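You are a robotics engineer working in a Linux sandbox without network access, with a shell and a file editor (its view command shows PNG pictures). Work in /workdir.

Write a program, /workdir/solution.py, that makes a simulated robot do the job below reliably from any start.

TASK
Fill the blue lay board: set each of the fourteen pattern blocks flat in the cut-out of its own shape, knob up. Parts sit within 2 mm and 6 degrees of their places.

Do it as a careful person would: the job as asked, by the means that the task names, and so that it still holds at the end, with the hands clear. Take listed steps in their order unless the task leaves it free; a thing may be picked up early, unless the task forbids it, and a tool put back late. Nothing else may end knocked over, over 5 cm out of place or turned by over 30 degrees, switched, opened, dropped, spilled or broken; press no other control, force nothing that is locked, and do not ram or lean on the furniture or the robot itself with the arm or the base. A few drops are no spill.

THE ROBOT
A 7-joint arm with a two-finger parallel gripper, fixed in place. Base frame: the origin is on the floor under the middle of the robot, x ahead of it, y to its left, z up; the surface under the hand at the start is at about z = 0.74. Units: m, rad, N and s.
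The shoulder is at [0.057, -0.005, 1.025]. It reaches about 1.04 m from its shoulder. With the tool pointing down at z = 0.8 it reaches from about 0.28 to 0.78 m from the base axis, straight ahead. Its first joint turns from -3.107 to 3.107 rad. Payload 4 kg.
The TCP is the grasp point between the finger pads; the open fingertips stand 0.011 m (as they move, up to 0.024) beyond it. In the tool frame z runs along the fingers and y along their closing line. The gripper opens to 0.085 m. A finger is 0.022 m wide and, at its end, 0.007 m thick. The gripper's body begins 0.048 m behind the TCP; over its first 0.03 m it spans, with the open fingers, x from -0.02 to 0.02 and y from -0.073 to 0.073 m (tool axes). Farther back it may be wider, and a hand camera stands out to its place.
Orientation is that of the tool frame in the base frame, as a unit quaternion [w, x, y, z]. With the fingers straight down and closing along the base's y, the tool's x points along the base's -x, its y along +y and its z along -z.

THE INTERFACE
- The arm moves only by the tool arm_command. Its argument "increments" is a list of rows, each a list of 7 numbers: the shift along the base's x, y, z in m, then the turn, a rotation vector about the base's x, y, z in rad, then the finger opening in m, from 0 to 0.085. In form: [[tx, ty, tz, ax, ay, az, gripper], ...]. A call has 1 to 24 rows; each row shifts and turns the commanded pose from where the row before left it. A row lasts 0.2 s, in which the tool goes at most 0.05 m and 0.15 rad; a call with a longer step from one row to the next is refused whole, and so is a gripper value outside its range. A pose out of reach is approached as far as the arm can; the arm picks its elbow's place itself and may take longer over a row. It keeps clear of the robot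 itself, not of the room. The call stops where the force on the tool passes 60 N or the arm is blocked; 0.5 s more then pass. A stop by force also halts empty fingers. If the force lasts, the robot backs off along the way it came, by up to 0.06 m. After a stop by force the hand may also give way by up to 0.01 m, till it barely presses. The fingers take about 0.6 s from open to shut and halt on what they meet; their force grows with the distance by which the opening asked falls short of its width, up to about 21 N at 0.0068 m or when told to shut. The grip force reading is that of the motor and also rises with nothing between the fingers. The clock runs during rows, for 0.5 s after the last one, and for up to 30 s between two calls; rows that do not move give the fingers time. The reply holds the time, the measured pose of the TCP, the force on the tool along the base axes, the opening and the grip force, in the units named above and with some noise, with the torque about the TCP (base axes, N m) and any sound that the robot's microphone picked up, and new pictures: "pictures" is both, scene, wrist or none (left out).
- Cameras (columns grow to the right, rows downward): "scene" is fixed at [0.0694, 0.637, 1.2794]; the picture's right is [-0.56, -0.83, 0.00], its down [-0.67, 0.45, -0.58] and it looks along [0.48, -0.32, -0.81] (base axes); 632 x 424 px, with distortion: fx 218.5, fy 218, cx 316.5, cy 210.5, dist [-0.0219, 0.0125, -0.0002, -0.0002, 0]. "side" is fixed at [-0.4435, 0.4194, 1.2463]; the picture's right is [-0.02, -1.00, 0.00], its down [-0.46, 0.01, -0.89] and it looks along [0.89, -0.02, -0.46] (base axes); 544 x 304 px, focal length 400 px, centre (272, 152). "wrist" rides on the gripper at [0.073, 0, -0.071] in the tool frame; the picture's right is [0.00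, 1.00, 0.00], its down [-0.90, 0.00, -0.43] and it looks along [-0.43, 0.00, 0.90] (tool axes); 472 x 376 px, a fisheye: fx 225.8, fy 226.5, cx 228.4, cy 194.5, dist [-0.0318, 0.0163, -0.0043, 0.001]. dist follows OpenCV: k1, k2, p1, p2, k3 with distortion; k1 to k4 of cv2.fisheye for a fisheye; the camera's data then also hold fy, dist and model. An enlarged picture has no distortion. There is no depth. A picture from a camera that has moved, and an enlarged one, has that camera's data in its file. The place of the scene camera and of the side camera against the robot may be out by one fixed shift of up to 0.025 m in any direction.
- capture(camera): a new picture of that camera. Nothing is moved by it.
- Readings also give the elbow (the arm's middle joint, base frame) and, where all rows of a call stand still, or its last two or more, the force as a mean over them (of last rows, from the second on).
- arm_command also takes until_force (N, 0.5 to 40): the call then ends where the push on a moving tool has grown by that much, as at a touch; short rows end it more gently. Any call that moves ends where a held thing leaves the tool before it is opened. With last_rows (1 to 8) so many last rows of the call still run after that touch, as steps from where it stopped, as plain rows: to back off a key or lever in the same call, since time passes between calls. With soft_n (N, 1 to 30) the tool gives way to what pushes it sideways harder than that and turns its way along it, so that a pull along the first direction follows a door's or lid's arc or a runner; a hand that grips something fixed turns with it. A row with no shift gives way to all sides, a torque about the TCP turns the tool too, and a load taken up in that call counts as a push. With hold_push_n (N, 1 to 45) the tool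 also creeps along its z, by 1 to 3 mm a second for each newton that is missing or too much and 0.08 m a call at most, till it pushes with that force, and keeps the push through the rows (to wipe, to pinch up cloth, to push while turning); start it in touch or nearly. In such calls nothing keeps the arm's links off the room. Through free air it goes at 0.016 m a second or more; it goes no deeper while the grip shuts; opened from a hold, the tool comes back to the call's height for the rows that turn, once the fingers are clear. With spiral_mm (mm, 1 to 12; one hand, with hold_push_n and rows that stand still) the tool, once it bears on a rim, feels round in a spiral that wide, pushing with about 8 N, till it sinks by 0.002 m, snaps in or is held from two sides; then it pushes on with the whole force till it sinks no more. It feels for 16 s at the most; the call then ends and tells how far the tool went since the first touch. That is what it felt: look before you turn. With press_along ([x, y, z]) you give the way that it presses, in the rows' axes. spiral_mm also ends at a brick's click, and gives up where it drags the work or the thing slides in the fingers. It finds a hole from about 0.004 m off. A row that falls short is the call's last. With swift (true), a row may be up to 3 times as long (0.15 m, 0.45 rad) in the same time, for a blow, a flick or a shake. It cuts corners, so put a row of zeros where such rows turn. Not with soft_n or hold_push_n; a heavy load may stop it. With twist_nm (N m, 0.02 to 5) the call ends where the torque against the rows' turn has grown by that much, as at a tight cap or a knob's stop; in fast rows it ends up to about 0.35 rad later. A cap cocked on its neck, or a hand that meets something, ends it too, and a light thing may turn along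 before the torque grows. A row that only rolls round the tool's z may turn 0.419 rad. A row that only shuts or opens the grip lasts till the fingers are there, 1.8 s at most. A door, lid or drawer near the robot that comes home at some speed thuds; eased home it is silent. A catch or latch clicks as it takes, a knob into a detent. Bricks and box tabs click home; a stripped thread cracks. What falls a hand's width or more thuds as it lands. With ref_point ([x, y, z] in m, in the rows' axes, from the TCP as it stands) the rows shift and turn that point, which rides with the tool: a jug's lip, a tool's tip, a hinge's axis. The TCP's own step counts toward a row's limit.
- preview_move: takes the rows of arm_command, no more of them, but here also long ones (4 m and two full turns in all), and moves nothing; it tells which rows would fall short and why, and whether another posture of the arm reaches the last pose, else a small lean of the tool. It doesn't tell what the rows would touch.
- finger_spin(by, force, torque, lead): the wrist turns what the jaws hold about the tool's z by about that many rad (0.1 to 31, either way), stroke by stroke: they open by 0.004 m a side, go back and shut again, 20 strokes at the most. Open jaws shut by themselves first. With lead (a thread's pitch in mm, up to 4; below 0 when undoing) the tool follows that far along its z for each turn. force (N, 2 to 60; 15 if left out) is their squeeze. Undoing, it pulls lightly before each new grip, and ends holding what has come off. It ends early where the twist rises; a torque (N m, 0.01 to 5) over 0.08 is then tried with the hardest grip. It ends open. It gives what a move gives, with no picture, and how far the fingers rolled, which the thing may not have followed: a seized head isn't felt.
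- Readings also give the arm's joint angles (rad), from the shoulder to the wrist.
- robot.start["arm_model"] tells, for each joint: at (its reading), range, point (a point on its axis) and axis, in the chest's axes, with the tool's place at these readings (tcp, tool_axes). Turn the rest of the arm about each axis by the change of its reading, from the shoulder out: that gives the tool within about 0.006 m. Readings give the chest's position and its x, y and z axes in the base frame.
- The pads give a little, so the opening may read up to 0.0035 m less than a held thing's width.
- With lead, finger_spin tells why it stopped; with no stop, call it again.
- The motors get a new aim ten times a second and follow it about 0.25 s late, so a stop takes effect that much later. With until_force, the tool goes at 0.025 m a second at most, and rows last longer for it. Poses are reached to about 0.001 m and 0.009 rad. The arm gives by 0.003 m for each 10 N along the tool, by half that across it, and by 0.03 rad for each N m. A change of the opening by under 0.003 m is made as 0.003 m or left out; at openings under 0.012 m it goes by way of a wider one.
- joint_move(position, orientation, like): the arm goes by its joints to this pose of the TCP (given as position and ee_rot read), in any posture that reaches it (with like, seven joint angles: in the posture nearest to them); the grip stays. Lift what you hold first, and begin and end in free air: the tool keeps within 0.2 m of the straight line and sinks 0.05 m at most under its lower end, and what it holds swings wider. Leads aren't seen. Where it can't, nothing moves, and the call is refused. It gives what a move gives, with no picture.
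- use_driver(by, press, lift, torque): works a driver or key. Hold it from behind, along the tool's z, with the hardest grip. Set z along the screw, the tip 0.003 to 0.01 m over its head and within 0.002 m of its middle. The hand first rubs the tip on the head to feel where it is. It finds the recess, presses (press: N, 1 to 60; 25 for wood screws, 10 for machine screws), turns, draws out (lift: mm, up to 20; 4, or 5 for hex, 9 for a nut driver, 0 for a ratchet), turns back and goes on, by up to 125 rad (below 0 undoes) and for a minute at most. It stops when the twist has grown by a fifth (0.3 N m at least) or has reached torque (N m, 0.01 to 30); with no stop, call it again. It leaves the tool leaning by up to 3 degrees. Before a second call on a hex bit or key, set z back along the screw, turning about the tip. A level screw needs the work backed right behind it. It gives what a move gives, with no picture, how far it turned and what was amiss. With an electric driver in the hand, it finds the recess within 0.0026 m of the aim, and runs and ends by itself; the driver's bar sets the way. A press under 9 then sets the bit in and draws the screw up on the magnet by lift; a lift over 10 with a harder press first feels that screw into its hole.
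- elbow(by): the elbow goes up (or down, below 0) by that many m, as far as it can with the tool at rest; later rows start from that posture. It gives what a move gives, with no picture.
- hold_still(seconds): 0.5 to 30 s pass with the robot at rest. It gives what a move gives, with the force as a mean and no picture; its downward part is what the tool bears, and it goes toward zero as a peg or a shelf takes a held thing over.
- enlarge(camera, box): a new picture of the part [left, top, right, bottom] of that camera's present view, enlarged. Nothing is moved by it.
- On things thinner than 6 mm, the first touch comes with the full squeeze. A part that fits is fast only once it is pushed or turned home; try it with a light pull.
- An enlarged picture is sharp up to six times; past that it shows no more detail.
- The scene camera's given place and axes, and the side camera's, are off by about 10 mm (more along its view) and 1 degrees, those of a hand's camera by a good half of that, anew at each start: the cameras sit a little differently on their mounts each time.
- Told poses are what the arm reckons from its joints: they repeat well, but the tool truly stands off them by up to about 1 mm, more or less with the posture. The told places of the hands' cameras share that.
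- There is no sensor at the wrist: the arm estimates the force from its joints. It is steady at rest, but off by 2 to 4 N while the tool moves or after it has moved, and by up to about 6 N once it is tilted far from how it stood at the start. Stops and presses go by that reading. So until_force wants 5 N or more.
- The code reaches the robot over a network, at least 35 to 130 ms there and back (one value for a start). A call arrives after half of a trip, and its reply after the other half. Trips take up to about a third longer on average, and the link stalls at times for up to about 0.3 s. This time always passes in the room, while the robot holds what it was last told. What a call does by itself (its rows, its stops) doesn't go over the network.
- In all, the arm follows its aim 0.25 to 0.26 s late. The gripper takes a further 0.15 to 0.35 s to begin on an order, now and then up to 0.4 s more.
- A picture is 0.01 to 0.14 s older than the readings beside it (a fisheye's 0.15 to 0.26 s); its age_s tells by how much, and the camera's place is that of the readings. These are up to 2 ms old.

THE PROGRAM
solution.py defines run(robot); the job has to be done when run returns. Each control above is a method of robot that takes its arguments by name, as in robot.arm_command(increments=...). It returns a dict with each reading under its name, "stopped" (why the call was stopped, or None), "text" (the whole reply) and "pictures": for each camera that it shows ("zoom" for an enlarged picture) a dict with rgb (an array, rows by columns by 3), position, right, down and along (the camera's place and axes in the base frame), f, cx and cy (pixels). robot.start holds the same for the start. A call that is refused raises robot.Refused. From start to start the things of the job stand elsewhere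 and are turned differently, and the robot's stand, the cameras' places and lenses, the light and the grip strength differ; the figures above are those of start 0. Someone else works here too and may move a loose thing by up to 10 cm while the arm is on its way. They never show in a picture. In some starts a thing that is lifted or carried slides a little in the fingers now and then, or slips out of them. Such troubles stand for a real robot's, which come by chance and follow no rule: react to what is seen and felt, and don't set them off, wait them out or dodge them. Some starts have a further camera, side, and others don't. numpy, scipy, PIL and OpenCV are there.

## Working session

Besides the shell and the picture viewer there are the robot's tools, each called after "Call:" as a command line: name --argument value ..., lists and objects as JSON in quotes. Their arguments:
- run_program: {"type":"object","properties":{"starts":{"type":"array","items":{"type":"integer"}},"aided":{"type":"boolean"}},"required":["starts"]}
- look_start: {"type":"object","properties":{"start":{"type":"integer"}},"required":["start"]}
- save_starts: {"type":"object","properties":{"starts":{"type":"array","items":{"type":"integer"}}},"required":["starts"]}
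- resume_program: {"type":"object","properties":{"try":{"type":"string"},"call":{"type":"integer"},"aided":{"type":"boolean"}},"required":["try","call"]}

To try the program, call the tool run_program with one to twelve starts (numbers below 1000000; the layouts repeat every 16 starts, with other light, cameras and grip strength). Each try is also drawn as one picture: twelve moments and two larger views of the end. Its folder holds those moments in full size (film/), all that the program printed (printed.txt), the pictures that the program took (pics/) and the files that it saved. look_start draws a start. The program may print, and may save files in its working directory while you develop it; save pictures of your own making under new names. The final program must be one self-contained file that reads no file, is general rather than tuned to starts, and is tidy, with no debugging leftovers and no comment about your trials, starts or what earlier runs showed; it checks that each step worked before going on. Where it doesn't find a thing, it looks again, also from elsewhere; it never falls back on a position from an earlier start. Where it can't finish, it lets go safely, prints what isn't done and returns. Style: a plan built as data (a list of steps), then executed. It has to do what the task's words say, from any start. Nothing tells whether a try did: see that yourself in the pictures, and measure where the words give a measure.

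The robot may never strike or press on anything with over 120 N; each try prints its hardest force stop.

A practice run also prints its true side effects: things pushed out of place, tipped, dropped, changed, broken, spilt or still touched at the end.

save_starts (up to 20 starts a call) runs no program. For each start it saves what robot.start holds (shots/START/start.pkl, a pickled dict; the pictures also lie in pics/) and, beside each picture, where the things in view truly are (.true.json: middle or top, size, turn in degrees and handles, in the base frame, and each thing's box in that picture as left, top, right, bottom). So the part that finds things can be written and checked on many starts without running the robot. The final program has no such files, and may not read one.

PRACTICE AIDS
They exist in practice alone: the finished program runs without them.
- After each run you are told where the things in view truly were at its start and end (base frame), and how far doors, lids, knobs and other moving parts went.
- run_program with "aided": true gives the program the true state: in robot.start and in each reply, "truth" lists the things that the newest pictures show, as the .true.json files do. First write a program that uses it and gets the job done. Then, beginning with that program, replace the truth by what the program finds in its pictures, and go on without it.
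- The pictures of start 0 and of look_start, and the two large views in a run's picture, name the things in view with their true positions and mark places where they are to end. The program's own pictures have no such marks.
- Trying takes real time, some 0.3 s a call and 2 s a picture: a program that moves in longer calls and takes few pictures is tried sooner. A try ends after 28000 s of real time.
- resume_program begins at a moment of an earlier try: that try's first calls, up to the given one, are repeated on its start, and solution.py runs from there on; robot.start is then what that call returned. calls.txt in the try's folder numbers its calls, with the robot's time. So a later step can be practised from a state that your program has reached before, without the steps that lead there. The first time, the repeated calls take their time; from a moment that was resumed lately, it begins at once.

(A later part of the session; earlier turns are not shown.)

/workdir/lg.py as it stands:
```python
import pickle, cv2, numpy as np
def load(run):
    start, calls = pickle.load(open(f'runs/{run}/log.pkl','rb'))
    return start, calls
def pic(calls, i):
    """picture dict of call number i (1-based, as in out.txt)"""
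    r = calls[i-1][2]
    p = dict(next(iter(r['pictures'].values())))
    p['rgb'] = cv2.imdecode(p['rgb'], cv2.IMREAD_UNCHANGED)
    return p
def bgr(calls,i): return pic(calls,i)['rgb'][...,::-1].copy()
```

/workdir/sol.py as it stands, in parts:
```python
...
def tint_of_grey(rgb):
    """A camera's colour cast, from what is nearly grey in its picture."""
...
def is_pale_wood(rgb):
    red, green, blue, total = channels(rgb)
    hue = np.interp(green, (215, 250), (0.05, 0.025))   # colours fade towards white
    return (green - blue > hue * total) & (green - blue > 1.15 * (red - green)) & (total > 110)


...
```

```bash
cd /workdir && ls runs && sed -n 1,60p runs/008_start4/out.txt | cut -c1-220; python3 - <<'E'
from lg import *
s,c=load('008_start4')
for n,k,r in c[60:64]:
    print(n,{a:(b if a!='increments' else len(b)) for a,b in k.items()}, r if isinstance(r,str) else {a:(b if a not in('text','pictures','truth') else '...') for a,b in r.items()})
for n,k,r in c:
    if not isinstance(r,str) and r.get('truth'):
        print(r['truth'][:2]); break
E
```

```text
002_start1
003_start1
003_start12
004_start2
004_start6
004_start7
005_start1
006_start1
007_start11
007_start7
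007_start9
008_start0
008_start2
008_start3
008_start4
008_start5
008_start6
  5 overview 14
 23 overview 14
 27 overview 14
 31 overview 14
 35 overview 14
 35 mount [ -1.55   0.1  -14.05] [-5.75  1.48 -5.15] 0.029760525004682736
 35 bench [0.4405, 0.372] -0.7853981633974486 [0.4285, 0.3735] -0.785398030239394
 55 spots 14 [[0.593, 0.178], [0.197, 0.667], [0.697, 0.08], [0.295, 0.564], [0.08, 0.65], [0.717, 0.247], [0.58, 0.063], [0.654, -0.04], [0.187, 0.494], [0.034, 0.564], [0.345, 0.22], [0.083, 0.48], [0.805, 0.095], [0.1
 59 identify [0.5929, 0.178] 4 1.0 [0.5925, 0.1778, 0.746] 0.0
 63 pre-grasp 0.99 [-0.2  -0.34  0.3 ]
 66 grip 0.0128
 70   board 229 230 [ 1.09 -0.08  0.44] [-0.18  0.52 -3.66]
 70   held 0.99 [-0.35  1.12 31.34] [-0.08  1.13 -2.2 ] misfit 2.79 knob [-0.37 -0.08 33.33] tilt 1.6
 72   board 215 219 [0.52 0.19 0.96] [0.2  0.92 0.21]
 72   held 0.99 [0.12 0.3  5.68] [-0.06  0.5  -0.03] misfit 0.34 knob [-0.36 -0.4  32.61] tilt 1.9
 73 lowered None
 74   board 127 129 [ 0.53 -0.06  0.65] [0.26 0.59 0.4 ]
 74   held 0.99 [ 0.38 -0.38 -0.12] [ 0.02 -0.12  0.05] misfit 0.57 knob [-0.5  -0.16 33.07] tilt 1.9
 77   board 151 151 [ 0.67 -0.13  0.77] [0.2  0.76 0.33]
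 77 judge 4 1.0 misfit 0.54 proud -0.14
 81 identify [0.197, 0.6667] 6 0.99 [0.1976, 0.6674, 0.7464] 0.0
 85 pre-grasp 0.99 [-0.   -1.05 -0.11]
 88 grip 0.0128
 91 STOPPED stopped in row 4: the held thing left the tool; the commanded pose is now the measured one
 91 TROUBLE bring_over a block slipped out of the fingers
 97 follow [-0.  0.] 0.0007500052452087402
117 spots 13 [[0.218, 0.651], [0.295, 0.565], [0.698, 0.081], [0.08, 0.65], [0.717, 0.247], [0.193, 0.489], [0.583, 0.06], [0.654, -0.039], [0.034, 0.564], [0.084, 0.477], [0.345, 0.221], [0.806, 0.096], [0.16, 0.779]]
121 identify [0.2176, 0.6508] 6 1.0 [0.2185, 0.6501, 0.7463] 0.0
125 pre-grasp 0.99 [-0.31 -0.05  0.23]
128 grip 0.0128
132   board 407 411 [0.18 0.5  0.39] [ 0.41  0.96 -0.05]
132   held 0.99 [-0.59  1.97 37.86] [-0.34  0.06 -0.12] misfit 2.15 knob [-1.34 -1.15 26.53] tilt 0.4
134   board 285 299 [0.27 0.31 0.89] [ 1.32  0.84 -1.25]
134   held 0.99 [0.17 0.32 5.4 ] [ 0.05 -0.02  0.  ] misfit 0.36 knob [-0.88 -1.24 26.41] tilt 0.3
135 lowered None
136   board 192 204 [0.51 0.27 0.75] [ 1.79  0.5  -1.95]
136   held 0.99 [-0.31 -0.    0.03] [-0.12 -0.06 -0.04] misfit 0.34 knob [-1.12 -1.11 26.2 ] tilt 0.4
139   board 330 333 [0.38 0.19 0.72] [ 1.43  1.28 -1.18]
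139 judge 6 1.0 misfit 0.48 proud 0.11
143 identify [0.2951, 0.5651] 9 1.0 [0.2924, 0.5656, 0.7456] 0.0
147 pre-grasp 0.98 [-0.84  0.51  0.13]
150 grip 0.0128
154   board 465 474 [-0.14  1.2   0.4 ] [-1.45 -0.03 -0.27]
154   held 0.97 [-0.11 -1.01 38.13] [ 0.19 -0.12 -0.13] misfit 1.08 knob [-0.62 -0.47 26.08] tilt 0.3
156   board 420 433 [0.01 0.87 0.91] [-2.05  0.42 -0.15]
156   held 0.97 [-0.45  0.09  5.47] [ 0.13 -0.2  -0.11] misfit 0.49 knob [-0.42 -0.14 25.83] tilt 0.2
157 lowered None
158   board 374 376 [0.14 1.04 1.02] [-2.28  0.83 -0.17]
158   held 0.98 [-0.25 -0.22 -0.21] [-0.49 -0.12  0.36] misfit 0.47 knob [-0.44 -0.39 25.77] tilt 0.3
161   board 515 515 [-0.13  1.02  0.85] [-2.35  1.71 -0.47]
161 judge 9 0.99 misfit 0.32 proud -0.78
165 identify [0.6976, 0.0809] 5 1.0 [0.6958, 0.0803, 0.7468] 0.0
169 pre-grasp 0.99 [-0.19  0.91 -0.23]
172 grip 0.0128
177   board 469 484 [0.49 0.29 0.91] [-0.06 -0.25  4.8 ]
177   held 0.99 [ 0.75  1.04 37.83] [-0.39 -0.17 -0.26] misfit 1.44 knob [ 1.21  0.67 26.66] tilt 0.2
179   board 418 437 [0.31 0.28 0.74] [-0.26  0.27  0.35]
179   held 0.99 [-0.28 -0.28  5.55] [ 0.15  0.17 -0.06] misfit 0.44 knob [ 0.88  0.77 26.33] tilt 0.2
180 lowered None
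181   board 349 373 [-0.07  0.34  0.63] [-0.41  0.43  0.67]
preview_move {'increments': 2} {'stopped': None, 'text': '...', 'every row is in reach': '', 'truth': '...', 'pictures': '...'}
arm_command {'increments': 13} {'stopped': None, 'text': '...', 'clock': 43.3, 'position': [0.5941, 0.1709, 0.8225], 'ee_rot': [0.0, 0.966, 0.259, -0.003], 'wrist_force': [1.3, -1.0, -1.4], 'mean force': [1.39, 0.31, -0.8], 'wrist_torque': [0.14, -0.1, -0.15], 'opening': 0.0275, 'grasp_force': 0.1, 'joint angles': [0.597, 0.857, 0.541, 1.389, -0.473, 1.03, 0.56], 'elbow': [0.3282, 0.175, 1.2981], "joints allow a turn about the tool's z of": [4.014, -3.491], 'chest position': [-0.0, 0.0, 1.0249], 'chest axes': [[1.0, 0.0, 0.0], [0.0, 1.0, 0.0], [0.0, 0.0, 1.0]], 'truth': '...', 'pictures': '...'}
enlarge {'camera': 'wrist', 'box': [152, 121, 290, 249]} {'stopped': None, 'text': '...', '3.17 times; it has an f, cx and cy of its own': '', 'truth': '...', 'pictures': '...'}
arm_command {'increments': 3, 'until_force': 12} {'stopped': None, 'text': '...', 'clock': 45.6, 'position': [0.5945, 0.1716, 0.7948], 'ee_rot': [0.0, 0.966, 0.259, -0.003], 'wrist_force': [-0.1, 0.8, 1.3], 'mean force': [-0.18, 0.68, 1.03], 'wrist_torque': [-0.06, -0.26, 0.08], 'opening': 0.0275, 'grasp_force': 0.0, 'joint angles': [0.588, 0.897, 0.518, 1.407, -0.489, 0.974, 0.571], 'elbow': [0.3391, 0.1779, 1.285], "joints allow a turn about the tool's z of": [4.014, -3.491], 'chest position': [-0.0, 0.0, 1.0249], 'chest axes': [[1.0, 0.0, 0.0], [0.0, 1.0, 0.0], [0.0, 0.0, 1.0]], 'truth': '...', 'pictures': '...'}
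[{'name': 'skirt block', 'centre': [0.716, 0.247, 0.753], 'size': [0.07, 0.104, 0.026], 'yaw': 99.0, 'tilt': 0, 'foot_top_z': [0.74, 0.766]}, {'name': 'skirt block', 'centre': [0.182, 0.497, 0.753], 'size': [0.06, 0.11, 0.026], 'yaw': 42.0, 'tilt': 0, 'foot_top_z': [0.74, 0.766]}]
```

```bash
cd /workdir && cat > ins.py <<'E'
import sys,glob,re,numpy as np
from lg import *
for d in sorted(sum([glob.glob(f'runs/{a}*') for a in sys.argv[1:]],[])):
    try: s,c=load(d[5:])
    except Exception: continue
    L=open(d+'/out.txt').read().split('\n')
    print(d)
    for i,l in enumerate(L):
        if ' lowered' in l:
            n=int(l.split()[0])
            name,kw,r=c[n-1]
            # previous pose reply
            j=n-2
            while 'position' not in c[j][2]: j-=1
            p0=np.array(c[j][2]['position']); f0=c[j][2].get('mean force',c[j][2]['wrist_force'])
            want=p0+np.array(kw['increments'])[:,:3].sum(0)
            held=[x for x in L[i+1:i+5] if 'held' in x][:1]
            hb=[x for x in L[:i] if 'held' in x][-1]
            g=lambda h:[float(v) for v in re.findall(r'-?\d+\.?\d*',h.split('held')[1].split('knob')[0])]
            if not held: print('   no held'); continue
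            a=g(held[0]); b=g(hb)
            bz=[x for x in L[i+1:i+5] if 'board' in x][:1]
            tr=c[n][2].get('truth') or []
            tr=[t for t in tr if 'block' in t['name']]
            t=min(tr,key=lambda t:np.linalg.norm(np.array(t['centre'][:2])-r['position'][:2])) if tr else None
            f=r.get('mean force',r['wrist_force'])
            print('%4d'%n,'stop' if r['stopped'] else '    ','short %.1f'%((r['position'][2]-want[2])*1e3),'F %5.1f (%5.1f before)'%(f[2],f0[2]),'| before misfit %.2f z %.1f | after z %5.2f tilt %.1f misfit %.2f s %.2f'%(b[7],b[3],a[3],np.hypot(a[4],a[5]),a[7],a[0]),'|',t and (t['name'][:7],t['foot_top_z'][0],t['tilt']), bz[0].split('[')[1].split(']')[0].split()[-1] if bz and '[' in bz[0] else '')
E
python3 ins.py 008 007
```

```text
runs/007_start11
  66      short 0.4 F   3.5 (  2.1 before) | before misfit 0.58 z 6.1 | after z  0.15 tilt 0.3 misfit 0.37 s 1.00 | ('bodice ', 0.754, 0) 1.24
  88      short 0.1 F   4.1 (  1.9 before) | before misfit 0.18 z 6.5 | after z -0.11 tilt 0.0 misfit 0.54 s 0.99 | ('bodice ', 0.754, 0) 1.51
 110      short 0.4 F   2.0 (  1.4 before) | before misfit 0.80 z 5.2 | after z  0.20 tilt 0.1 misfit 0.28 s 1.00 | ('yoke bl', 0.754, 0) 1.31
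 132      short -0.3 F   2.9 (  2.9 before) | before misfit 0.56 z 5.9 | after z -0.64 tilt 0.3 misfit 0.82 s 0.98 | ('cuff bl', 0.754, 0) 1.31
 155      short 0.3 F   3.1 (  3.4 before) | before misfit 0.43 z 5.3 | after z -0.24 tilt 0.2 misfit 0.61 s 0.99 | ('pocket ', 0.754, 0) 1.26
 177      short 0.0 F   3.5 (  1.9 before) | before misfit 0.78 z 6.0 | after z -0.07 tilt 0.0 misfit 0.91 s 0.98 | ('bodice ', 0.754, 0) 1.39
 205      short 0.5 F   2.2 (  1.2 before) | before misfit 0.85 z 5.8 | after z -0.03 tilt 0.2 misfit 0.40 s 1.00 | ('sleeve ', 0.754, 0) 1.42
 269      short 0.6 F   1.8 (  1.2 before) | before misfit 0.69 z 5.7 | after z -0.02 tilt 0.4 misfit 0.48 s 1.00 | ('skirt b', 0.754, 0) 1.35
 291      short 0.2 F   4.0 (  2.1 before) | before misfit 0.58 z 5.5 | after z -0.05 tilt 0.0 misfit 0.17 s 1.00 | ('bodice ', 0.754, 0) 1.56
 313      short 0.2 F   3.2 (  1.8 before) | before misfit 0.70 z 5.3 | after z -0.13 tilt 0.3 misfit 0.26 s 0.98 | ('facing ', 0.755, 0) 1.54
 335      short 0.4 F   1.5 (  0.8 before) | before misfit 0.60 z 5.6 | after z  0.08 tilt 0.2 misfit 0.61 s 1.00 | ('skirt b', 0.754, 0) 1.49
 375      short -0.0 F   2.4 (  1.9 before) | before misfit 0.24 z 6.3 | after z -0.45 tilt 0.2 misfit 0.69 s 0.98 | ('collar ', 0.754, 1) 1.48
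 416      short 0.2 F   3.1 (  1.9 before) | before misfit 0.51 z 5.2 | after z -0.15 tilt 0.2 misfit 0.65 s 0.99 | ('sleeve ', 0.754, 0) 1.58
 458      short -0.1 F   1.8 (  1.8 before) | before misfit 0.48 z 5.7 | after z -0.31 tilt 0.2 misfit 0.28 s 0.98 | ('cuff bl', 0.754, 0) 1.74
runs/007_start7
 103      short 0.5 F   3.4 (  0.3 before) | before misfit 0.62 z 5.9 | after z -0.11 tilt 0.3 misfit 0.49 s 0.99 | ('sleeve ', 0.754, 0) 1.57
 127      short 0.2 F   0.0 (  0.4 before) | before misfit 0.74 z 6.5 | after z -0.11 tilt 0.2 misfit 0.68 s 0.99 | ('bodice ', 0.754, 0) 2.02
 167      short 0.5 F   0.4 ( -1.1 before) | before misfit 0.74 z 6.1 | after z -0.01 tilt 0.1 misfit 0.44 s 0.99 | ('skirt b', 0.754, 0) 1.87
 193      short -0.2 F  -0.2 ( -0.0 before) | before misfit 0.31 z 5.8 | after z -0.41 tilt 0.0 misfit 0.51 s 0.99 | ('collar ', 0.754, 1) 1.88
 216      short 0.6 F   1.0 ( -2.1 before) | before misfit 0.31 z 5.7 | after z  0.18 tilt 0.2 misfit 0.11 s 0.99 | ('bodice ', 0.754, 0) 1.83
 240      short 0.9 F  -0.4 ( -0.3 before) | before misfit 0.48 z 5.8 | after z  0.37 tilt 0.4 misfit 0.79 s 0.98 | ('bodice ', 0.754, 0) 1.95
 263      short 0.5 F   1.6 ( -1.5 before) | before misfit 0.68 z 5.9 | after z  0.31 tilt 0.3 misfit 0.61 s 0.99 | ('skirt b', 0.754, 0) 1.67
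 291      short -0.4 F  -1.5 (  1.0 before) | before misfit 0.78 z 7.0 | after z -0.67 tilt 0.1 misfit 0.77 s 0.98 | ('facing ', 0.754, 0) 1.4
 313      short 0.1 F   1.6 ( -1.0 before) | before misfit 0.39 z 6.4 | after z -0.26 tilt 0.2 misfit 0.35 s 0.93 | ('pocket ', 0.754, 0) 1.63
 335      short 1.2 F   2.3 (  0.8 before) | before misfit 0.77 z 5.9 | after z  1.01 tilt 0.4 misfit 0.91 s 0.97 | ('sleeve ', 0.754, 1) 1.83
 358      short 0.3 F  -0.7 ( -0.9 before) | before misfit 0.56 z 4.8 | after z  0.12 tilt 0.5 misfit 0.80 s 0.99 | ('bodice ', 0.754, 1) 1.94
 401      short -0.1 F  -0.4 (  0.6 before) | before misfit 0.32 z 5.9 | after z -0.24 tilt 0.1 misfit 0.55 s 0.98 | ('cuff bl', 0.754, 0) 1.85
 440      short 0.1 F  -1.8 (  0.4 before) | before misfit 0.49 z 5.7 | after z -0.15 tilt 0.3 misfit 0.83 s 0.98 | ('cuff bl', 0.755, 0) 1.49
 479      short 0.6 F  -0.9 ( -0.6 before) | before misfit 0.47 z 5.3 | after z  0.09 tilt 0.3 misfit 0.33 s 0.98 | ('yoke bl', 0.754, 0) 1.84
 561      short 1.2 F   3.0 ( -0.7 before) | before misfit 0.43 z 5.5 | after z  0.91 tilt 0.4 misfit 0.45 s 0.97 | ('sleeve ', 0.754, 0) 2.17
 645      short 1.4 F   3.9 ( -0.5 before) | before misfit 0.37 z 6.0 | after z  1.09 tilt 0.4 misfit 0.09 s 0.97 | ('sleeve ', 0.754, 0) 1.92
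 727      short 1.6 F   0.9 ( -0.8 before) | before misfit 0.32 z 5.1 | after z  1.10 tilt 0.4 misfit 0.52 s 0.98 | ('sleeve ', 0.754, 0) 1.87
 809      short 1.9 F   0.7 ( -0.5 before) | before misfit 0.37 z 4.5 | after z  1.16 tilt 0.4 misfit 0.49 s 0.98 | ('sleeve ', 0.754, 0) 1.85
 891      short 1.7 F   2.1 (  0.6 before) | before misfit 0.51 z 5.5 | after z  1.25 tilt 0.6 misfit 0.81 s 0.98 | ('sleeve ', 0.754, 0) 1.83
 937      short 1.3 F   1.8 ( -0.7 before) | before misfit 0.30 z 5.4 | after z  1.07 tilt 0.2 misfit 0.44 s 0.97 | ('sleeve ', 0.754, 0) 1.73
1019      short 2.0 F   1.0 (  1.2 before) | before misfit 0.35 z 5.0 | after z  1.24 tilt 0.3 misfit 0.89 s 0.98 | ('sleeve ', 0.754, 0) 1.83
1103      short 1.7 F   4.0 ( -0.4 before) | before misfit 0.32 z 6.5 | after z  1.42 tilt 0.4 misfit 0.20 s 0.97 | ('sleeve ', 0.754, 1) 1.83
1149      short 1.3 F   2.0 ( -0.8 before) | before misfit 0.51 z 5.5 | after z  1.07 tilt 0.3 misfit 0.28 s 0.96 | ('sleeve ', 0.754, 0) 1.97
1231      short 1.4 F   0.9 (  0.6 before) | before misfit 0.40 z 4.6 | after z  1.06 tilt 0.4 misfit 0.27 s 0.97 | ('sleeve ', 0.754, 0) 1.79
1313      short 1.6 F   3.4 ( -0.1 before) | before misfit 0.49 z 5.0 | after z  1.18 tilt 0.4 misfit 0.69 s 0.97 | ('sleeve ', 0.754, 0) 1.55
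1359      short 1.5 F   2.6 (  0.1 before) | before misfit 0.45 z 5.2 | after z  1.21 tilt 0.2 misfit 0.09 s 0.97 | ('sleeve ', 0.754, 0) 1.78
1441      short 1.3 F   3.8 ( -1.2 before) | before misfit 0.55 z 5.8 | after z  1.24 tilt 0.4 misfit 0.65 s 0.98 | ('sleeve ', 0.754, 0) 1.69
1487      short 1.6 F   1.6 ( -0.2 before) | before misfit 0.67 z 5.7 | after z  1.21 tilt 0.5 misfit 0.53 s 0.98 | ('sleeve ', 0.754, 0) 1.79
1569      short 1.7 F   1.0 ( -0.8 before) | before misfit 0.62 z 4.6 | after z  1.15 tilt 0.3 misfit 0.59 s 0.98 | ('sleeve ', 0.754, 0) 1.42
1653      short 1.4 F   4.2 ( -1.0 before) | before misfit 0.42 z 6.0 | after z  1.16 tilt 0.4 misfit 0.87 s 0.96 | ('sleeve ', 0.754, 0) 1.76
1701      short 1.3 F   2.0 ( -0.7 before) | before misfit 0.18 z 6.0 | after z  1.11 tilt 0.3 misfit 0.65 s 0.98 | ('sleeve ', 0.754, 0) 1.83
1783      short 1.4 F   3.2 (  0.5 before) | before misfit 0.74 z 5.1 | after z  1.20 tilt 0.4 misfit 0.18 s 0.97 | ('sleeve ', 0.754, 0) 1.56
1829      short 1.6 F   2.7 (  0.3 before) | before misfit 0.78 z 5.5 | after z  1.17 tilt 0.3 misfit 0.29 s 0.97 | ('sleeve ', 0.754, 0) 1.72
1911      short 1.6 F   2.2 (  1.5 before) | before misfit 0.50 z 5.0 | after z  1.17 tilt 0.3 misfit 0.81 s 0.97 | ('sleeve ', 0.754, 0) 1.64
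1993      short 1.3 F   3.8 ( -0.8 before) | before misfit 0.22 z 4.8 | after z  1.09 tilt 0.4 misfit 0.47 s 0.97 | ('sleeve ', 0.754, 0) 1.9
2077      short 1.4 F   0.5 (  0.7 before) | before misfit 0.77 z 5.5 | after z  1.42 tilt 0.2 misfit 0.88 s 0.98 | ('sleeve ', 0.754, 1) 1.66
2123      short 1.7 F   2.4 (  0.7 before) | before misfit 0.31 z 4.8 | after z  1.15 tilt 0.3 misfit 0.50 s 0.97 | ('sleeve ', 0.754, 0) 1.69
2205      short 1.5 F   2.1 ( -1.6 before) | before misfit 0.52 z 5.1 | after z  1.11 tilt 0.4 misfit 0.75 s 0.97 | ('sleeve ', 0.754, 0) 1.81
runs/007_start9
  66      short 0.4 F   1.6 (  0.7 before) | before misfit 0.33 z 6.2 | after z -0.11 tilt 0.2 misfit 0.30 s 0.99 | ('skirt b', 0.754, 0) 1.52
 121      short 0.5 F   2.1 ( -0.1 before) | before misfit 0.71 z 5.3 | after z  0.34 tilt 0.3 misfit 0.63 s 0.99 | ('skirt b', 0.754, 1) 1.31
 145      short 0.2 F   1.6 ( -0.2 before) | before misfit 0.58 z 6.4 | after z -0.26 tilt 0.3 misfit 0.41 s 0.97 | ('sleeve ', 0.754, 0) 1.93
 167      short -0.4 F   0.9 (  0.3 before) | before misfit 0.73 z 5.4 | after z -0.55 tilt 0.2 misfit 0.19 s 0.93 | ('collar ', 0.754, 0) 1.39
 189      short -0.5 F   0.8 (  1.2 before) | before misfit 0.29 z 6.6 | after z -0.81 tilt 0.4 misfit 0.35 s 1.00 | ('facing ', 0.754, 0) 1.74
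 212      short -0.0 F   0.7 ( -0.0 before) | before misfit 0.56 z 6.0 | after z -0.57 tilt 0.3 misfit 0.41 s 0.97 | ('cuff bl', 0.754, 0) 1.43
 234      short 0.3 F   0.6 (  0.9 before) | before misfit 0.16 z 5.6 | after z -0.22 tilt 0.3 misfit 0.46 s 0.99 | ('bodice ', 0.754, 0) 1.79
 256      short 0.6 F   0.4 (  1.3 before) | before misfit 0.65 z 5.4 | after z  0.33 tilt 0.0 misfit 0.32 s 0.99 | ('bodice ', 0.754, 0) 1.56
 300      short 0.1 F   1.0 (  0.8 before) | before misfit 0.71 z 4.4 | after z  0.07 tilt 0.2 misfit 0.67 s 0.98 | ('pocket ', 0.754, 0) 1.8
 343      short 0.2 F   0.2 ( -0.3 before) | before misfit 0.33 z 5.6 | after z -0.13 tilt 0.2 misfit 0.47 s 0.99 | ('bodice ', 0.754, 0) 1.83
 382      short 0.4 F   0.5 (  0.1 before) | before misfit 0.73 z 6.2 | after z -0.15 tilt 0.5 misfit 0.29 s 0.83 | ('cuff bl', 0.754, 1) 1.56
 424      short 0.2 F   1.5 ( -0.5 before) | before misfit 0.56 z 5.6 | after z -0.19 tilt 0.2 misfit 0.26 s 0.99 | ('bodice ', 0.754, 0) 1.8
 464      short 0.2 F   2.1 ( -0.2 before) | before misfit 0.30 z 5.9 | after z -0.20 tilt 0.1 misfit 0.60 s 0.99 | ('yoke bl', 0.754, 0) 1.69
 513      short 0.5 F   0.7 (  1.1 before) | before misfit 0.73 z 5.6 | after z  0.27 tilt 0.6 misfit 0.39 s 0.98 | ('sleeve ', 0.754, 1) 1.69
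runs/008_start0
  73      short 0.1 F   1.3 (  0.5 before) | before misfit 0.68 z 5.8 | after z -0.06 tilt 0.1 misfit 0.68 s 1.00 | ('sleeve ', 0.754, 0) 0.34
  97      short 0.1 F   0.8 ( -0.1 before) | before misfit 0.25 z 5.4 | after z -0.01 tilt 0.2 misfit 0.32 s 0.99 | ('skirt b', 0.754, 0) 0.4
 119      short -0.2 F  -1.2 (  0.5 before) | before misfit 0.52 z 6.3 | after z -0.14 tilt 0.2 misfit 0.56 s 1.00 | ('yoke bl', 0.754, 0) -0.04
 141      short 0.1 F   3.4 (  0.5 before) | before misfit 0.56 z 6.1 | after z -0.07 tilt 0.3 misfit 0.65 s 0.99 | ('cuff bl', 0.754, 0) 0.16
 163      short 0.3 F   1.7 ( -1.0 before) | before misfit 0.70 z 6.2 | after z  0.11 tilt 0.0 misfit 0.61 s 0.98 | ('bodice ', 0.754, 0) 0.04
 185      short 0.1 F   0.4 ( -1.1 before) | before misfit 0.40 z 6.1 | after z -0.12 tilt 0.4 misfit 0.56 s 0.98 | ('sleeve ', 0.754, 0) 0.35
 207      short 0.3 F   1.9 (  1.5 before) | before misfit 0.73 z 6.2 | after z -0.10 tilt 0.2 misfit 0.44 s 1.00 | ('pocket ', 0.754, 0) 0.15
 229      short 0.1 F   2.1 (  0.5 before) | before misfit 0.59 z 5.6 | after z -0.05 tilt 0.2 misfit 0.62 s 0.99 | ('skirt b', 0.754, 0) 0.12
 253      short 0.3 F   1.7 (  0.7 before) | before misfit 0.58 z 6.4 | after z -0.19 tilt 0.4 misfit 0.65 s 1.00 | ('facing ', 0.755, 1) 0.25
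 275      short 0.9 F   2.5 ( -0.0 before) | before misfit 0.35 z 5.5 | after z  0.65 tilt 0.7 misfit 0.49 s 1.00 | ('cuff bl', 0.754, 1) 0.66
 297      short 0.3 F   1.0 ( -0.6 before) | before misfit 0.43 z 6.4 | after z -0.26 tilt 0.1 misfit 0.69 s 1.00 | ('bodice ', 0.754, 0) 0.07
 336      short 0.2 F   2.4 (  1.0 before) | before misfit 0.77 z 5.9 | after z  0.05 tilt 0.1 misfit 0.72 s 0.99 | ('bodice ', 0.754, 0) 0.31
 407      short -0.3 F   0.5 (  0.1 before) | before misfit 0.39 z 5.4 | after z -0.46 tilt 0.2 misfit 0.05 s 1.00 | ('collar ', 0.754, 1) 0.48
 446      short 0.1 F   0.1 (  0.5 before) | before misfit 0.17 z 5.8 | after z  0.01 tilt 0.3 misfit 0.17 s 1.00 | ('bodice ', 0.754, 0) 0.1
runs/008_start2
 116      short 0.3 F   2.9 (  1.4 before) | before misfit 0.52 z 6.5 | after z -0.09 tilt 0.1 misfit 0.38 s 0.99 | ('skirt b', 0.754, 0) 1.82
 140      short 0.5 F   1.4 (  1.6 before) | before misfit 0.61 z 5.9 | after z -0.05 tilt 0.1 misfit 0.14 s 0.99 | ('bodice ', 0.754, 0) 1.83
 164      short 0.1 F   1.8 (  2.3 before) | before misfit 0.28 z 5.9 | after z  0.00 tilt 0.2 misfit 0.49 s 0.99 | ('sleeve ', 0.754, 0) 1.66
 188      short 0.5 F   4.2 (  1.4 before) | before misfit 0.54 z 6.6 | after z -0.06 tilt 0.3 misfit 0.64 s 1.00 | ('yoke bl', 0.754, 0) 1.9
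 210      short 0.3 F   2.8 (  1.5 before) | before misfit 0.58 z 5.8 | after z -0.19 tilt 0.3 misfit 0.30 s 1.00 | ('sleeve ', 0.754, 0) 2.06
 236      short 0.2 F   3.2 (  1.4 before) | before misfit 0.58 z 6.7 | after z -0.06 tilt 0.3 misfit 0.33 s 0.99 | ('skirt b', 0.754, 0) 2.02
 258      short 0.3 F   2.9 (  1.3 before) | before misfit 0.79 z 5.2 | after z  0.14 tilt 0.1 misfit 0.50 s 0.99 | ('collar ', 0.755, 1) 1.95
 298      short 0.2 F   2.1 (  3.0 before) | before misfit 0.27 z 5.6 | after z -0.39 tilt 0.3 misfit 0.47 s 1.00 | ('pocket ', 0.754, 0) 1.88
 362      short 0.5 F   1.4 (  2.1 before) | before misfit 0.60 z 5.8 | after z  0.11 tilt 0.1 misfit 0.44 s 0.98 | ('bodice ', 0.754, 0) 1.84
 384      short 0.1 F   1.4 (  0.7 before) | before misfit 0.65 z 5.8 | after z -0.23 tilt 0.5 misfit 0.58 s 0.97 | ('cuff bl', 0.754, 1) 2.09
 423      short 0.3 F   2.0 (  1.4 before) | before misfit 0.52 z 5.3 | after z -0.23 tilt 0.2 misfit 0.39 s 0.99 | ('bodice ', 0.754, 0) 1.92
 463      short 0.5 F   2.5 (  3.6 before) | before misfit 0.24 z 4.8 | after z  0.25 tilt 0.3 misfit 0.68 s 0.99 | ('bodice ', 0.754, 0) 1.79
 503      short -0.0 F   4.3 (  2.5 before) | before misfit 0.57 z 6.2 | after z -0.46 tilt 0.2 misfit 0.16 s 1.00 | ('cuff bl', 0.754, 0) 1.69
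 542      short -0.7 F   4.3 (  3.1 before) | before misfit 0.58 z 6.3 | after z -0.83 tilt 0.3 misfit 0.27 s 0.99 | ('facing ', 0.754, 1) 1.45
runs/008_start3
  76      short 0.3 F   1.5 ( -0.7 before) | before misfit 0.40 z 6.0 | after z  0.04 tilt 0.2 misfit 0.60 s 0.98 | ('bodice ', 0.754, 0) 0.77
  98      short 0.1 F   0.8 ( -1.4 before) | before misfit 0.36 z 6.1 | after z -0.16 tilt 0.1 misfit 0.65 s 1.00 | ('sleeve ', 0.754, 0) 0.59
 121      short 0.3 F   0.5 ( -2.0 before) | before misfit 0.62 z 5.6 | after z  0.02 tilt 0.3 misfit 0.24 s 1.00 | ('sleeve ', 0.754, 0) 0.89
 143      short 0.2 F   0.2 (  0.1 before) | before misfit 0.69 z 5.5 | after z -0.01 tilt 0.3 misfit 0.20 s 0.99 | ('yoke bl', 0.754, 0) 1.27
 165      short 0.1 F   1.7 ( -0.2 before) | before misfit 0.78 z 5.7 | after z -0.02 tilt 0.1 misfit 0.69 s 1.00 | ('bodice ', 0.754, 0) 0.56
 188      short 0.0 F   3.5 (  0.6 before) | before misfit 0.22 z 5.8 | after z -0.21 tilt 0.2 misfit 0.96 s 0.99 | ('facing ', 0.754, 1) 0.92
 210      short 0.4 F   0.8 ( -1.5 before) | before misfit 0.78 z 5.9 | after z  0.03 tilt 0.3 misfit 0.69 s 0.99 | ('skirt b', 0.754, 0) 0.46
 232      short 0.2 F   2.1 ( -0.8 before) | before misfit 0.37 z 6.4 | after z -0.11 tilt 0.3 misfit 0.75 s 1.00 | ('pocket ', 0.754, 0) 0.83
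 256      short 0.4 F   0.1 ( -0.3 before) | before misfit 0.54 z 5.7 | after z  0.20 tilt 0.4 misfit 0.71 s 1.00 | ('cuff bl', 0.754, 0) 0.72
 280      short 0.5 F   0.9 ( -1.1 before) | before misfit 0.78 z 5.8 | after z  0.12 tilt 0.1 misfit 0.39 s 1.00 | ('cuff bl', 0.754, 0) 0.89
 320      short 0.4 F   1.5 (  0.9 before) | before misfit 0.60 z 6.1 | after z  0.09 tilt 0.1 misfit 0.52 s 0.99 | ('bodice ', 0.754, 0) 0.68
 360      short 0.3 F  -1.6 ( -1.3 before) | before misfit 0.43 z 5.8 | after z  0.07 tilt 0.3 misfit 0.79 s 0.99 | ('skirt b', 0.754, 0) 0.88
 399      short -0.3 F   0.5 ( -0.1 before) | before misfit 0.58 z 5.7 | after z -0.42 tilt 0.4 misfit 0.63 s 0.98 | ('collar ', 0.754, 1) 0.93
 440      short 0.1 F   2.0 (  0.4 before) | before misfit 0.60 z 6.5 | after z -0.02 tilt 0.0 misfit 0.27 s 0.99 | ('bodice ', 0.754, 0) 0.51
runs/008_start4
  73      short 0.3 F   2.5 ( -2.2 before) | before misfit 0.34 z 5.7 | after z -0.12 tilt 0.1 misfit 0.57 s 0.99 | ('bodice ', 0.754, 0) 0.65
 135      short -0.0 F   0.2 ( -0.0 before) | before misfit 0.36 z 5.4 | after z  0.03 tilt 0.1 misfit 0.34 s 0.99 | ('bodice ', 0.754, 0) 0.75
 157      short 0.1 F   2.3 (  1.0 before) | before misfit 0.49 z 5.5 | after z -0.21 tilt 0.5 misfit 0.47 s 0.98 | ('facing ', 0.755, 0) 1.02
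 180      short 0.5 F   0.1 ( -0.1 before) | before misfit 0.44 z 5.5 | after z  0.02 tilt 0.1 misfit 0.08 s 0.99 | ('sleeve ', 0.754, 0) 0.63
 203      short 0.5 F  -0.6 (  0.5 before) | before misfit 0.39 z 5.3 | after z  0.19 tilt 0.2 misfit 0.40 s 0.99 | ('cuff bl', 0.754, 0) 0.48
 245      short 0.5 F  -1.8 ( -0.5 before) | before misfit 0.76 z 6.1 | after z  0.18 tilt 0.2 misfit 0.42 s 1.00 | ('skirt b', 0.754, 0) 0.39
 269      short 0.4 F   1.2 (  0.3 before) | before misfit 0.40 z 6.2 | after z  0.06 tilt 0.5 misfit 0.40 s 1.00 | ('skirt b', 0.754, 0) 0.79
 293      short 0.5 F   1.1 ( -1.1 before) | before misfit 0.41 z 6.4 | after z  0.37 tilt 0.1 misfit 0.23 s 1.00 | ('bodice ', 0.754, 0) 0.74
 315      short -0.2 F   0.1 ( -1.1 before) | before misfit 0.48 z 5.7 | after z -0.49 tilt 0.2 misfit 0.27 s 0.98 | ('cuff bl', 0.754, 0) 0.72
 337      short 0.2 F   0.2 ( -0.5 before) | before misfit 0.56 z 5.0 | after z -0.17 tilt 0.1 misfit 0.47 s 0.99 | ('sleeve ', 0.754, 0) 0.97
 399      short 0.5 F   0.5 (  1.2 before) | before misfit 0.34 z 6.0 | after z  0.08 tilt 0.2 misfit 0.48 s 0.98 | ('yoke bl', 0.754, 0) 1.09
 421      short 2.1 F   4.9 (  0.3 before) | before misfit 0.67 z 5.7 | after z  1.48 tilt 0.4 misfit 0.23 s 0.62 | ('collar ', 0.756, 1) 0.97
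 463      short 0.4 F   1.1 ( -1.4 before) | before misfit 0.38 z 6.3 | after z -0.04 tilt 0.1 misfit 0.60 s 0.96 | ('pocket ', 0.754, 0) 0.6
 502      short 0.3 F   0.4 ( -0.8 before) | before misfit 0.72 z 5.4 | after z  0.04 tilt 0.4 misfit 0.45 s 0.98 | ('bodice ', 0.754, 0) 0.87
 566      short 0.7 F   0.2 ( -0.4 before) | before misfit 0.55 z 5.6 | after z  0.21 tilt 0.4 misfit 1.04 s 1.00 | ('skirt b', 0.754, 0) 0.7
runs/008_start5
 115      short 3.6 F   6.0 ( -1.0 before) | before misfit 0.49 z 6.6 | after z  3.68 tilt 0.3 misfit 0.99 s 0.99 | ('yoke bl', 0.757, 1) 1.31
 120      short 0.8 F   0.0 ( -0.4 before) | before misfit 0.44 z 5.6 | after z  0.45 tilt 0.3 misfit 0.16 s 0.99 | ('yoke bl', 0.754, 1) 1.36
 148      short -0.4 F   2.4 (  0.2 before) | before misfit 0.24 z 6.1 | after z -0.54 tilt 0.4 misfit 0.43 s 0.97 | ('pocket ', 0.754, 0) 1.81
 172      short -0.2 F   2.3 (  0.3 before) | before misfit 0.38 z 6.4 | after z -0.41 tilt 0.3 misfit 0.26 s 0.97 | ('cuff bl', 0.754, 0) 1.51
 194 stop short 1.7 F   5.7 ( -0.4 before) | before misfit 0.69 z 5.6 | after z  1.71 tilt 0.2 misfit 0.44 s 0.99 | ('facing ', 0.757, 1) 1.79
 216      short 0.4 F   1.8 (  0.4 before) | before misfit 0.22 z 5.0 | after z -0.10 tilt 0.2 misfit 0.74 s 0.99 | ('bodice ', 0.754, 0) 1.73
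 257      short 0.2 F   2.4 (  0.5 before) | before misfit 0.56 z 5.7 | after z  0.03 tilt 0.1 misfit 0.81 s 1.00 | ('skirt b', 0.754, 0) 1.61
 281      short 0.8 F   0.9 (  0.8 before) | before misfit 0.49 z 5.8 | after z  0.42 tilt 0.1 misfit 0.70 s 0.99 | ('bodice ', 0.754, 0) 1.63
 304      short 0.3 F   0.8 (  0.8 before) | before misfit 0.64 z 5.8 | after z -0.03 tilt 0.3 misfit 0.32 s 1.00 | ('bodice ', 0.754, 0) 1.78
 327      short 0.2 F   0.7 (  0.4 before) | before misfit 0.25 z 5.9 | after z  0.11 tilt 0.0 misfit 0.45 s 0.98 | ('collar ', 0.756, 0) 1.43
 351      short 0.5 F   1.9 (  0.2 before) | before misfit 0.21 z 5.7 | after z  0.28 tilt 0.1 misfit 0.45 s 1.00 | ('skirt b', 0.754, 1) 1.87
 390      short 0.3 F   1.5 (  0.4 before) | before misfit 0.70 z 5.3 | after z  0.04 tilt 0.1 misfit 0.38 s 1.00 | ('sleeve ', 0.754, 0) 1.72
 429      short 0.1 F   1.2 (  0.5 before) | before misfit 0.53 z 5.7 | after z -0.44 tilt 0.1 misfit 0.46 s 0.98 | ('cuff bl', 0.754, 0) 1.53
runs/008_start6
  73      short 0.3 F   1.8 ( -0.5 before) | before misfit 0.20 z 5.7 | after z  0.01 tilt 0.3 misfit 0.44 s 1.00 | ('sleeve ', 0.754, 0) 1.41
  95      short -0.1 F  -0.7 ( -0.6 before) | before misfit 0.48 z 5.8 | after z -0.26 tilt 0.1 misfit 0.44 s 0.85 | ('cuff bl', 0.754, 0) 1.42
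 118      short 0.2 F   0.1 (  0.4 before) | before misfit 0.75 z 6.2 | after z -0.14 tilt 0.3 misfit 0.28 s 1.00 | ('cuff bl', 0.754, 1) 1.42
 140      short -0.2 F  -0.2 (  0.7 before) | before misfit 0.66 z 5.8 | after z -0.63 tilt 0.2 misfit 0.33 s 0.99 | ('facing ', 0.755, 0) 1.47
 167      short 1.1 F   3.5 ( -0.9 before) | before misfit 0.60 z 6.5 | after z  0.44 tilt 0.2 misfit 0.79 s 0.99 | ('skirt b', 0.754, 0) 1.43
 191      short 0.8 F  -0.2 (  1.0 before) | before misfit 0.14 z 5.8 | after z  0.35 tilt 0.5 misfit 0.61 s 0.98 | ('pocket ', 0.754, 0) 1.72
 214      short 0.4 F   0.3 (  0.5 before) | before misfit 0.74 z 5.0 | after z -0.03 tilt 0.1 misfit 0.43 s 0.99 | ('bodice ', 0.754, 0) 1.55
 236      short 0.1 F   0.7 (  0.8 before) | before misfit 0.34 z 5.8 | after z -0.29 tilt 0.1 misfit 0.43 s 0.99 | ('bodice ', 0.754, 0) 2.02
 261      short 3.4 F   5.5 ( -0.0 before) | before misfit 0.30 z 5.7 | after z  3.21 tilt 1.0 misfit 1.26 s 0.99 | ('bodice ', 0.756, 1) 1.83
 266      short -0.1 F   1.2 (  0.4 before) | before misfit 0.43 z 6.2 | after z -0.08 tilt 0.5 misfit 0.53 s 0.99 | ('bodice ', 0.754, 0) 1.6
 288      short 0.6 F   2.3 ( -0.3 before) | before misfit 0.61 z 6.0 | after z -0.08 tilt 0.3 misfit 0.85 s 0.99 | ('skirt b', 0.754, 0) 1.68
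 327      short 0.2 F  -0.0 (  0.3 before) | before misfit 0.58 z 5.6 | after z -0.16 tilt 0.2 misfit 0.56 s 1.00 | ('sleeve ', 0.754, 0) 1.75
 366      short 0.4 F   0.7 (  0.6 before) | before misfit 0.43 z 6.2 | after z  0.09 tilt 0.1 misfit 0.56 s 1.00 | ('bodice ', 0.754, 0) 1.87
 409      short -0.4 F   0.2 (  0.3 before) | before misfit 0.16 z 5.9 | after z -0.66 tilt 0.3 misfit 0.43 s 0.99 | ('collar ', 0.754, 1) 1.61
 448      short 0.2 F   1.1 ( -0.2 before) | before misfit 0.14 z 5.3 | after z -0.08 tilt 0.2 misfit 0.21 s 0.99 | ('yoke bl', 0.754, 0) 1.62
```

```bash
cd /workdir && grep -n "^41[0-9]\|^42[0-9]" runs/008_start4/out.txt | cut -c1-200; python3 - <<'E'
from lg import *
import sol
s,c=load('008_start4')
tints=[sol.tint_of_grey(pic(c,i)['rgb']) for i in (5,23,27,31,35)]
t=np.median(tints,axis=0); print(t)
ims=[]
for i in (420,422):
    p=pic(c,i); rgb=p['rgb']/t
    w=sol.is_pale_wood(rgb)
    im=np.clip(rgb,0,255).astype(np.uint8)[...,::-1].copy()
    ims.append(np.vstack([im, np.dstack([w*255]*3).astype(np.uint8)]))
h=max(i.shape[0] for i in ims)
cv2.imwrite('/tmp/a.png',np.hstack([np.pad(i,((0,h-i.shape[0]),(0,0),(0,0))) for i in ims]))
E
```

```text
166:411 pre-grasp 0.99 [-1.49  0.19  0.27]
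167:414 grip 0.0128
168:418   weak 0.62
169:418   board 342 367 [-0.    0.65  0.56] [ 0.91  0.63 -0.94]
170:418   held 0.63 [-1.01  1.05 37.38] [0.39 0.24 1.02] misfit 1.72 knob [-1.57 -0.45 26.45] tilt 0.6
171:420   board 252 326 [0.32 0.85 0.71] [ 0.45  1.93 -1.11]
172:420   held 0.88 [-0.55 -0.23  5.67] [ 0.23 -0.29  0.15] misfit 0.67 knob [-1.54 -0.42 26.46] tilt 0.6
173:421 lowered None
174:422   weak 0.62
175:422   board 165 263 [0.3  0.76 0.97] [ 0.58  3.22 -0.38]
176:422   held 0.62 [0.14 0.16 1.48] [-0.31 -0.2   0.04] misfit 0.23 knob [-1.83 -0.38 26.49] tilt 0.6
177:425   board 318 349 [0.11 0.58 0.66] [ 0.86  4.04 -0.43]
178:425 judge 3 0.99 misfit 1.31 proud -1.31
[0.9688386 1.0042919 1.0261569]
```

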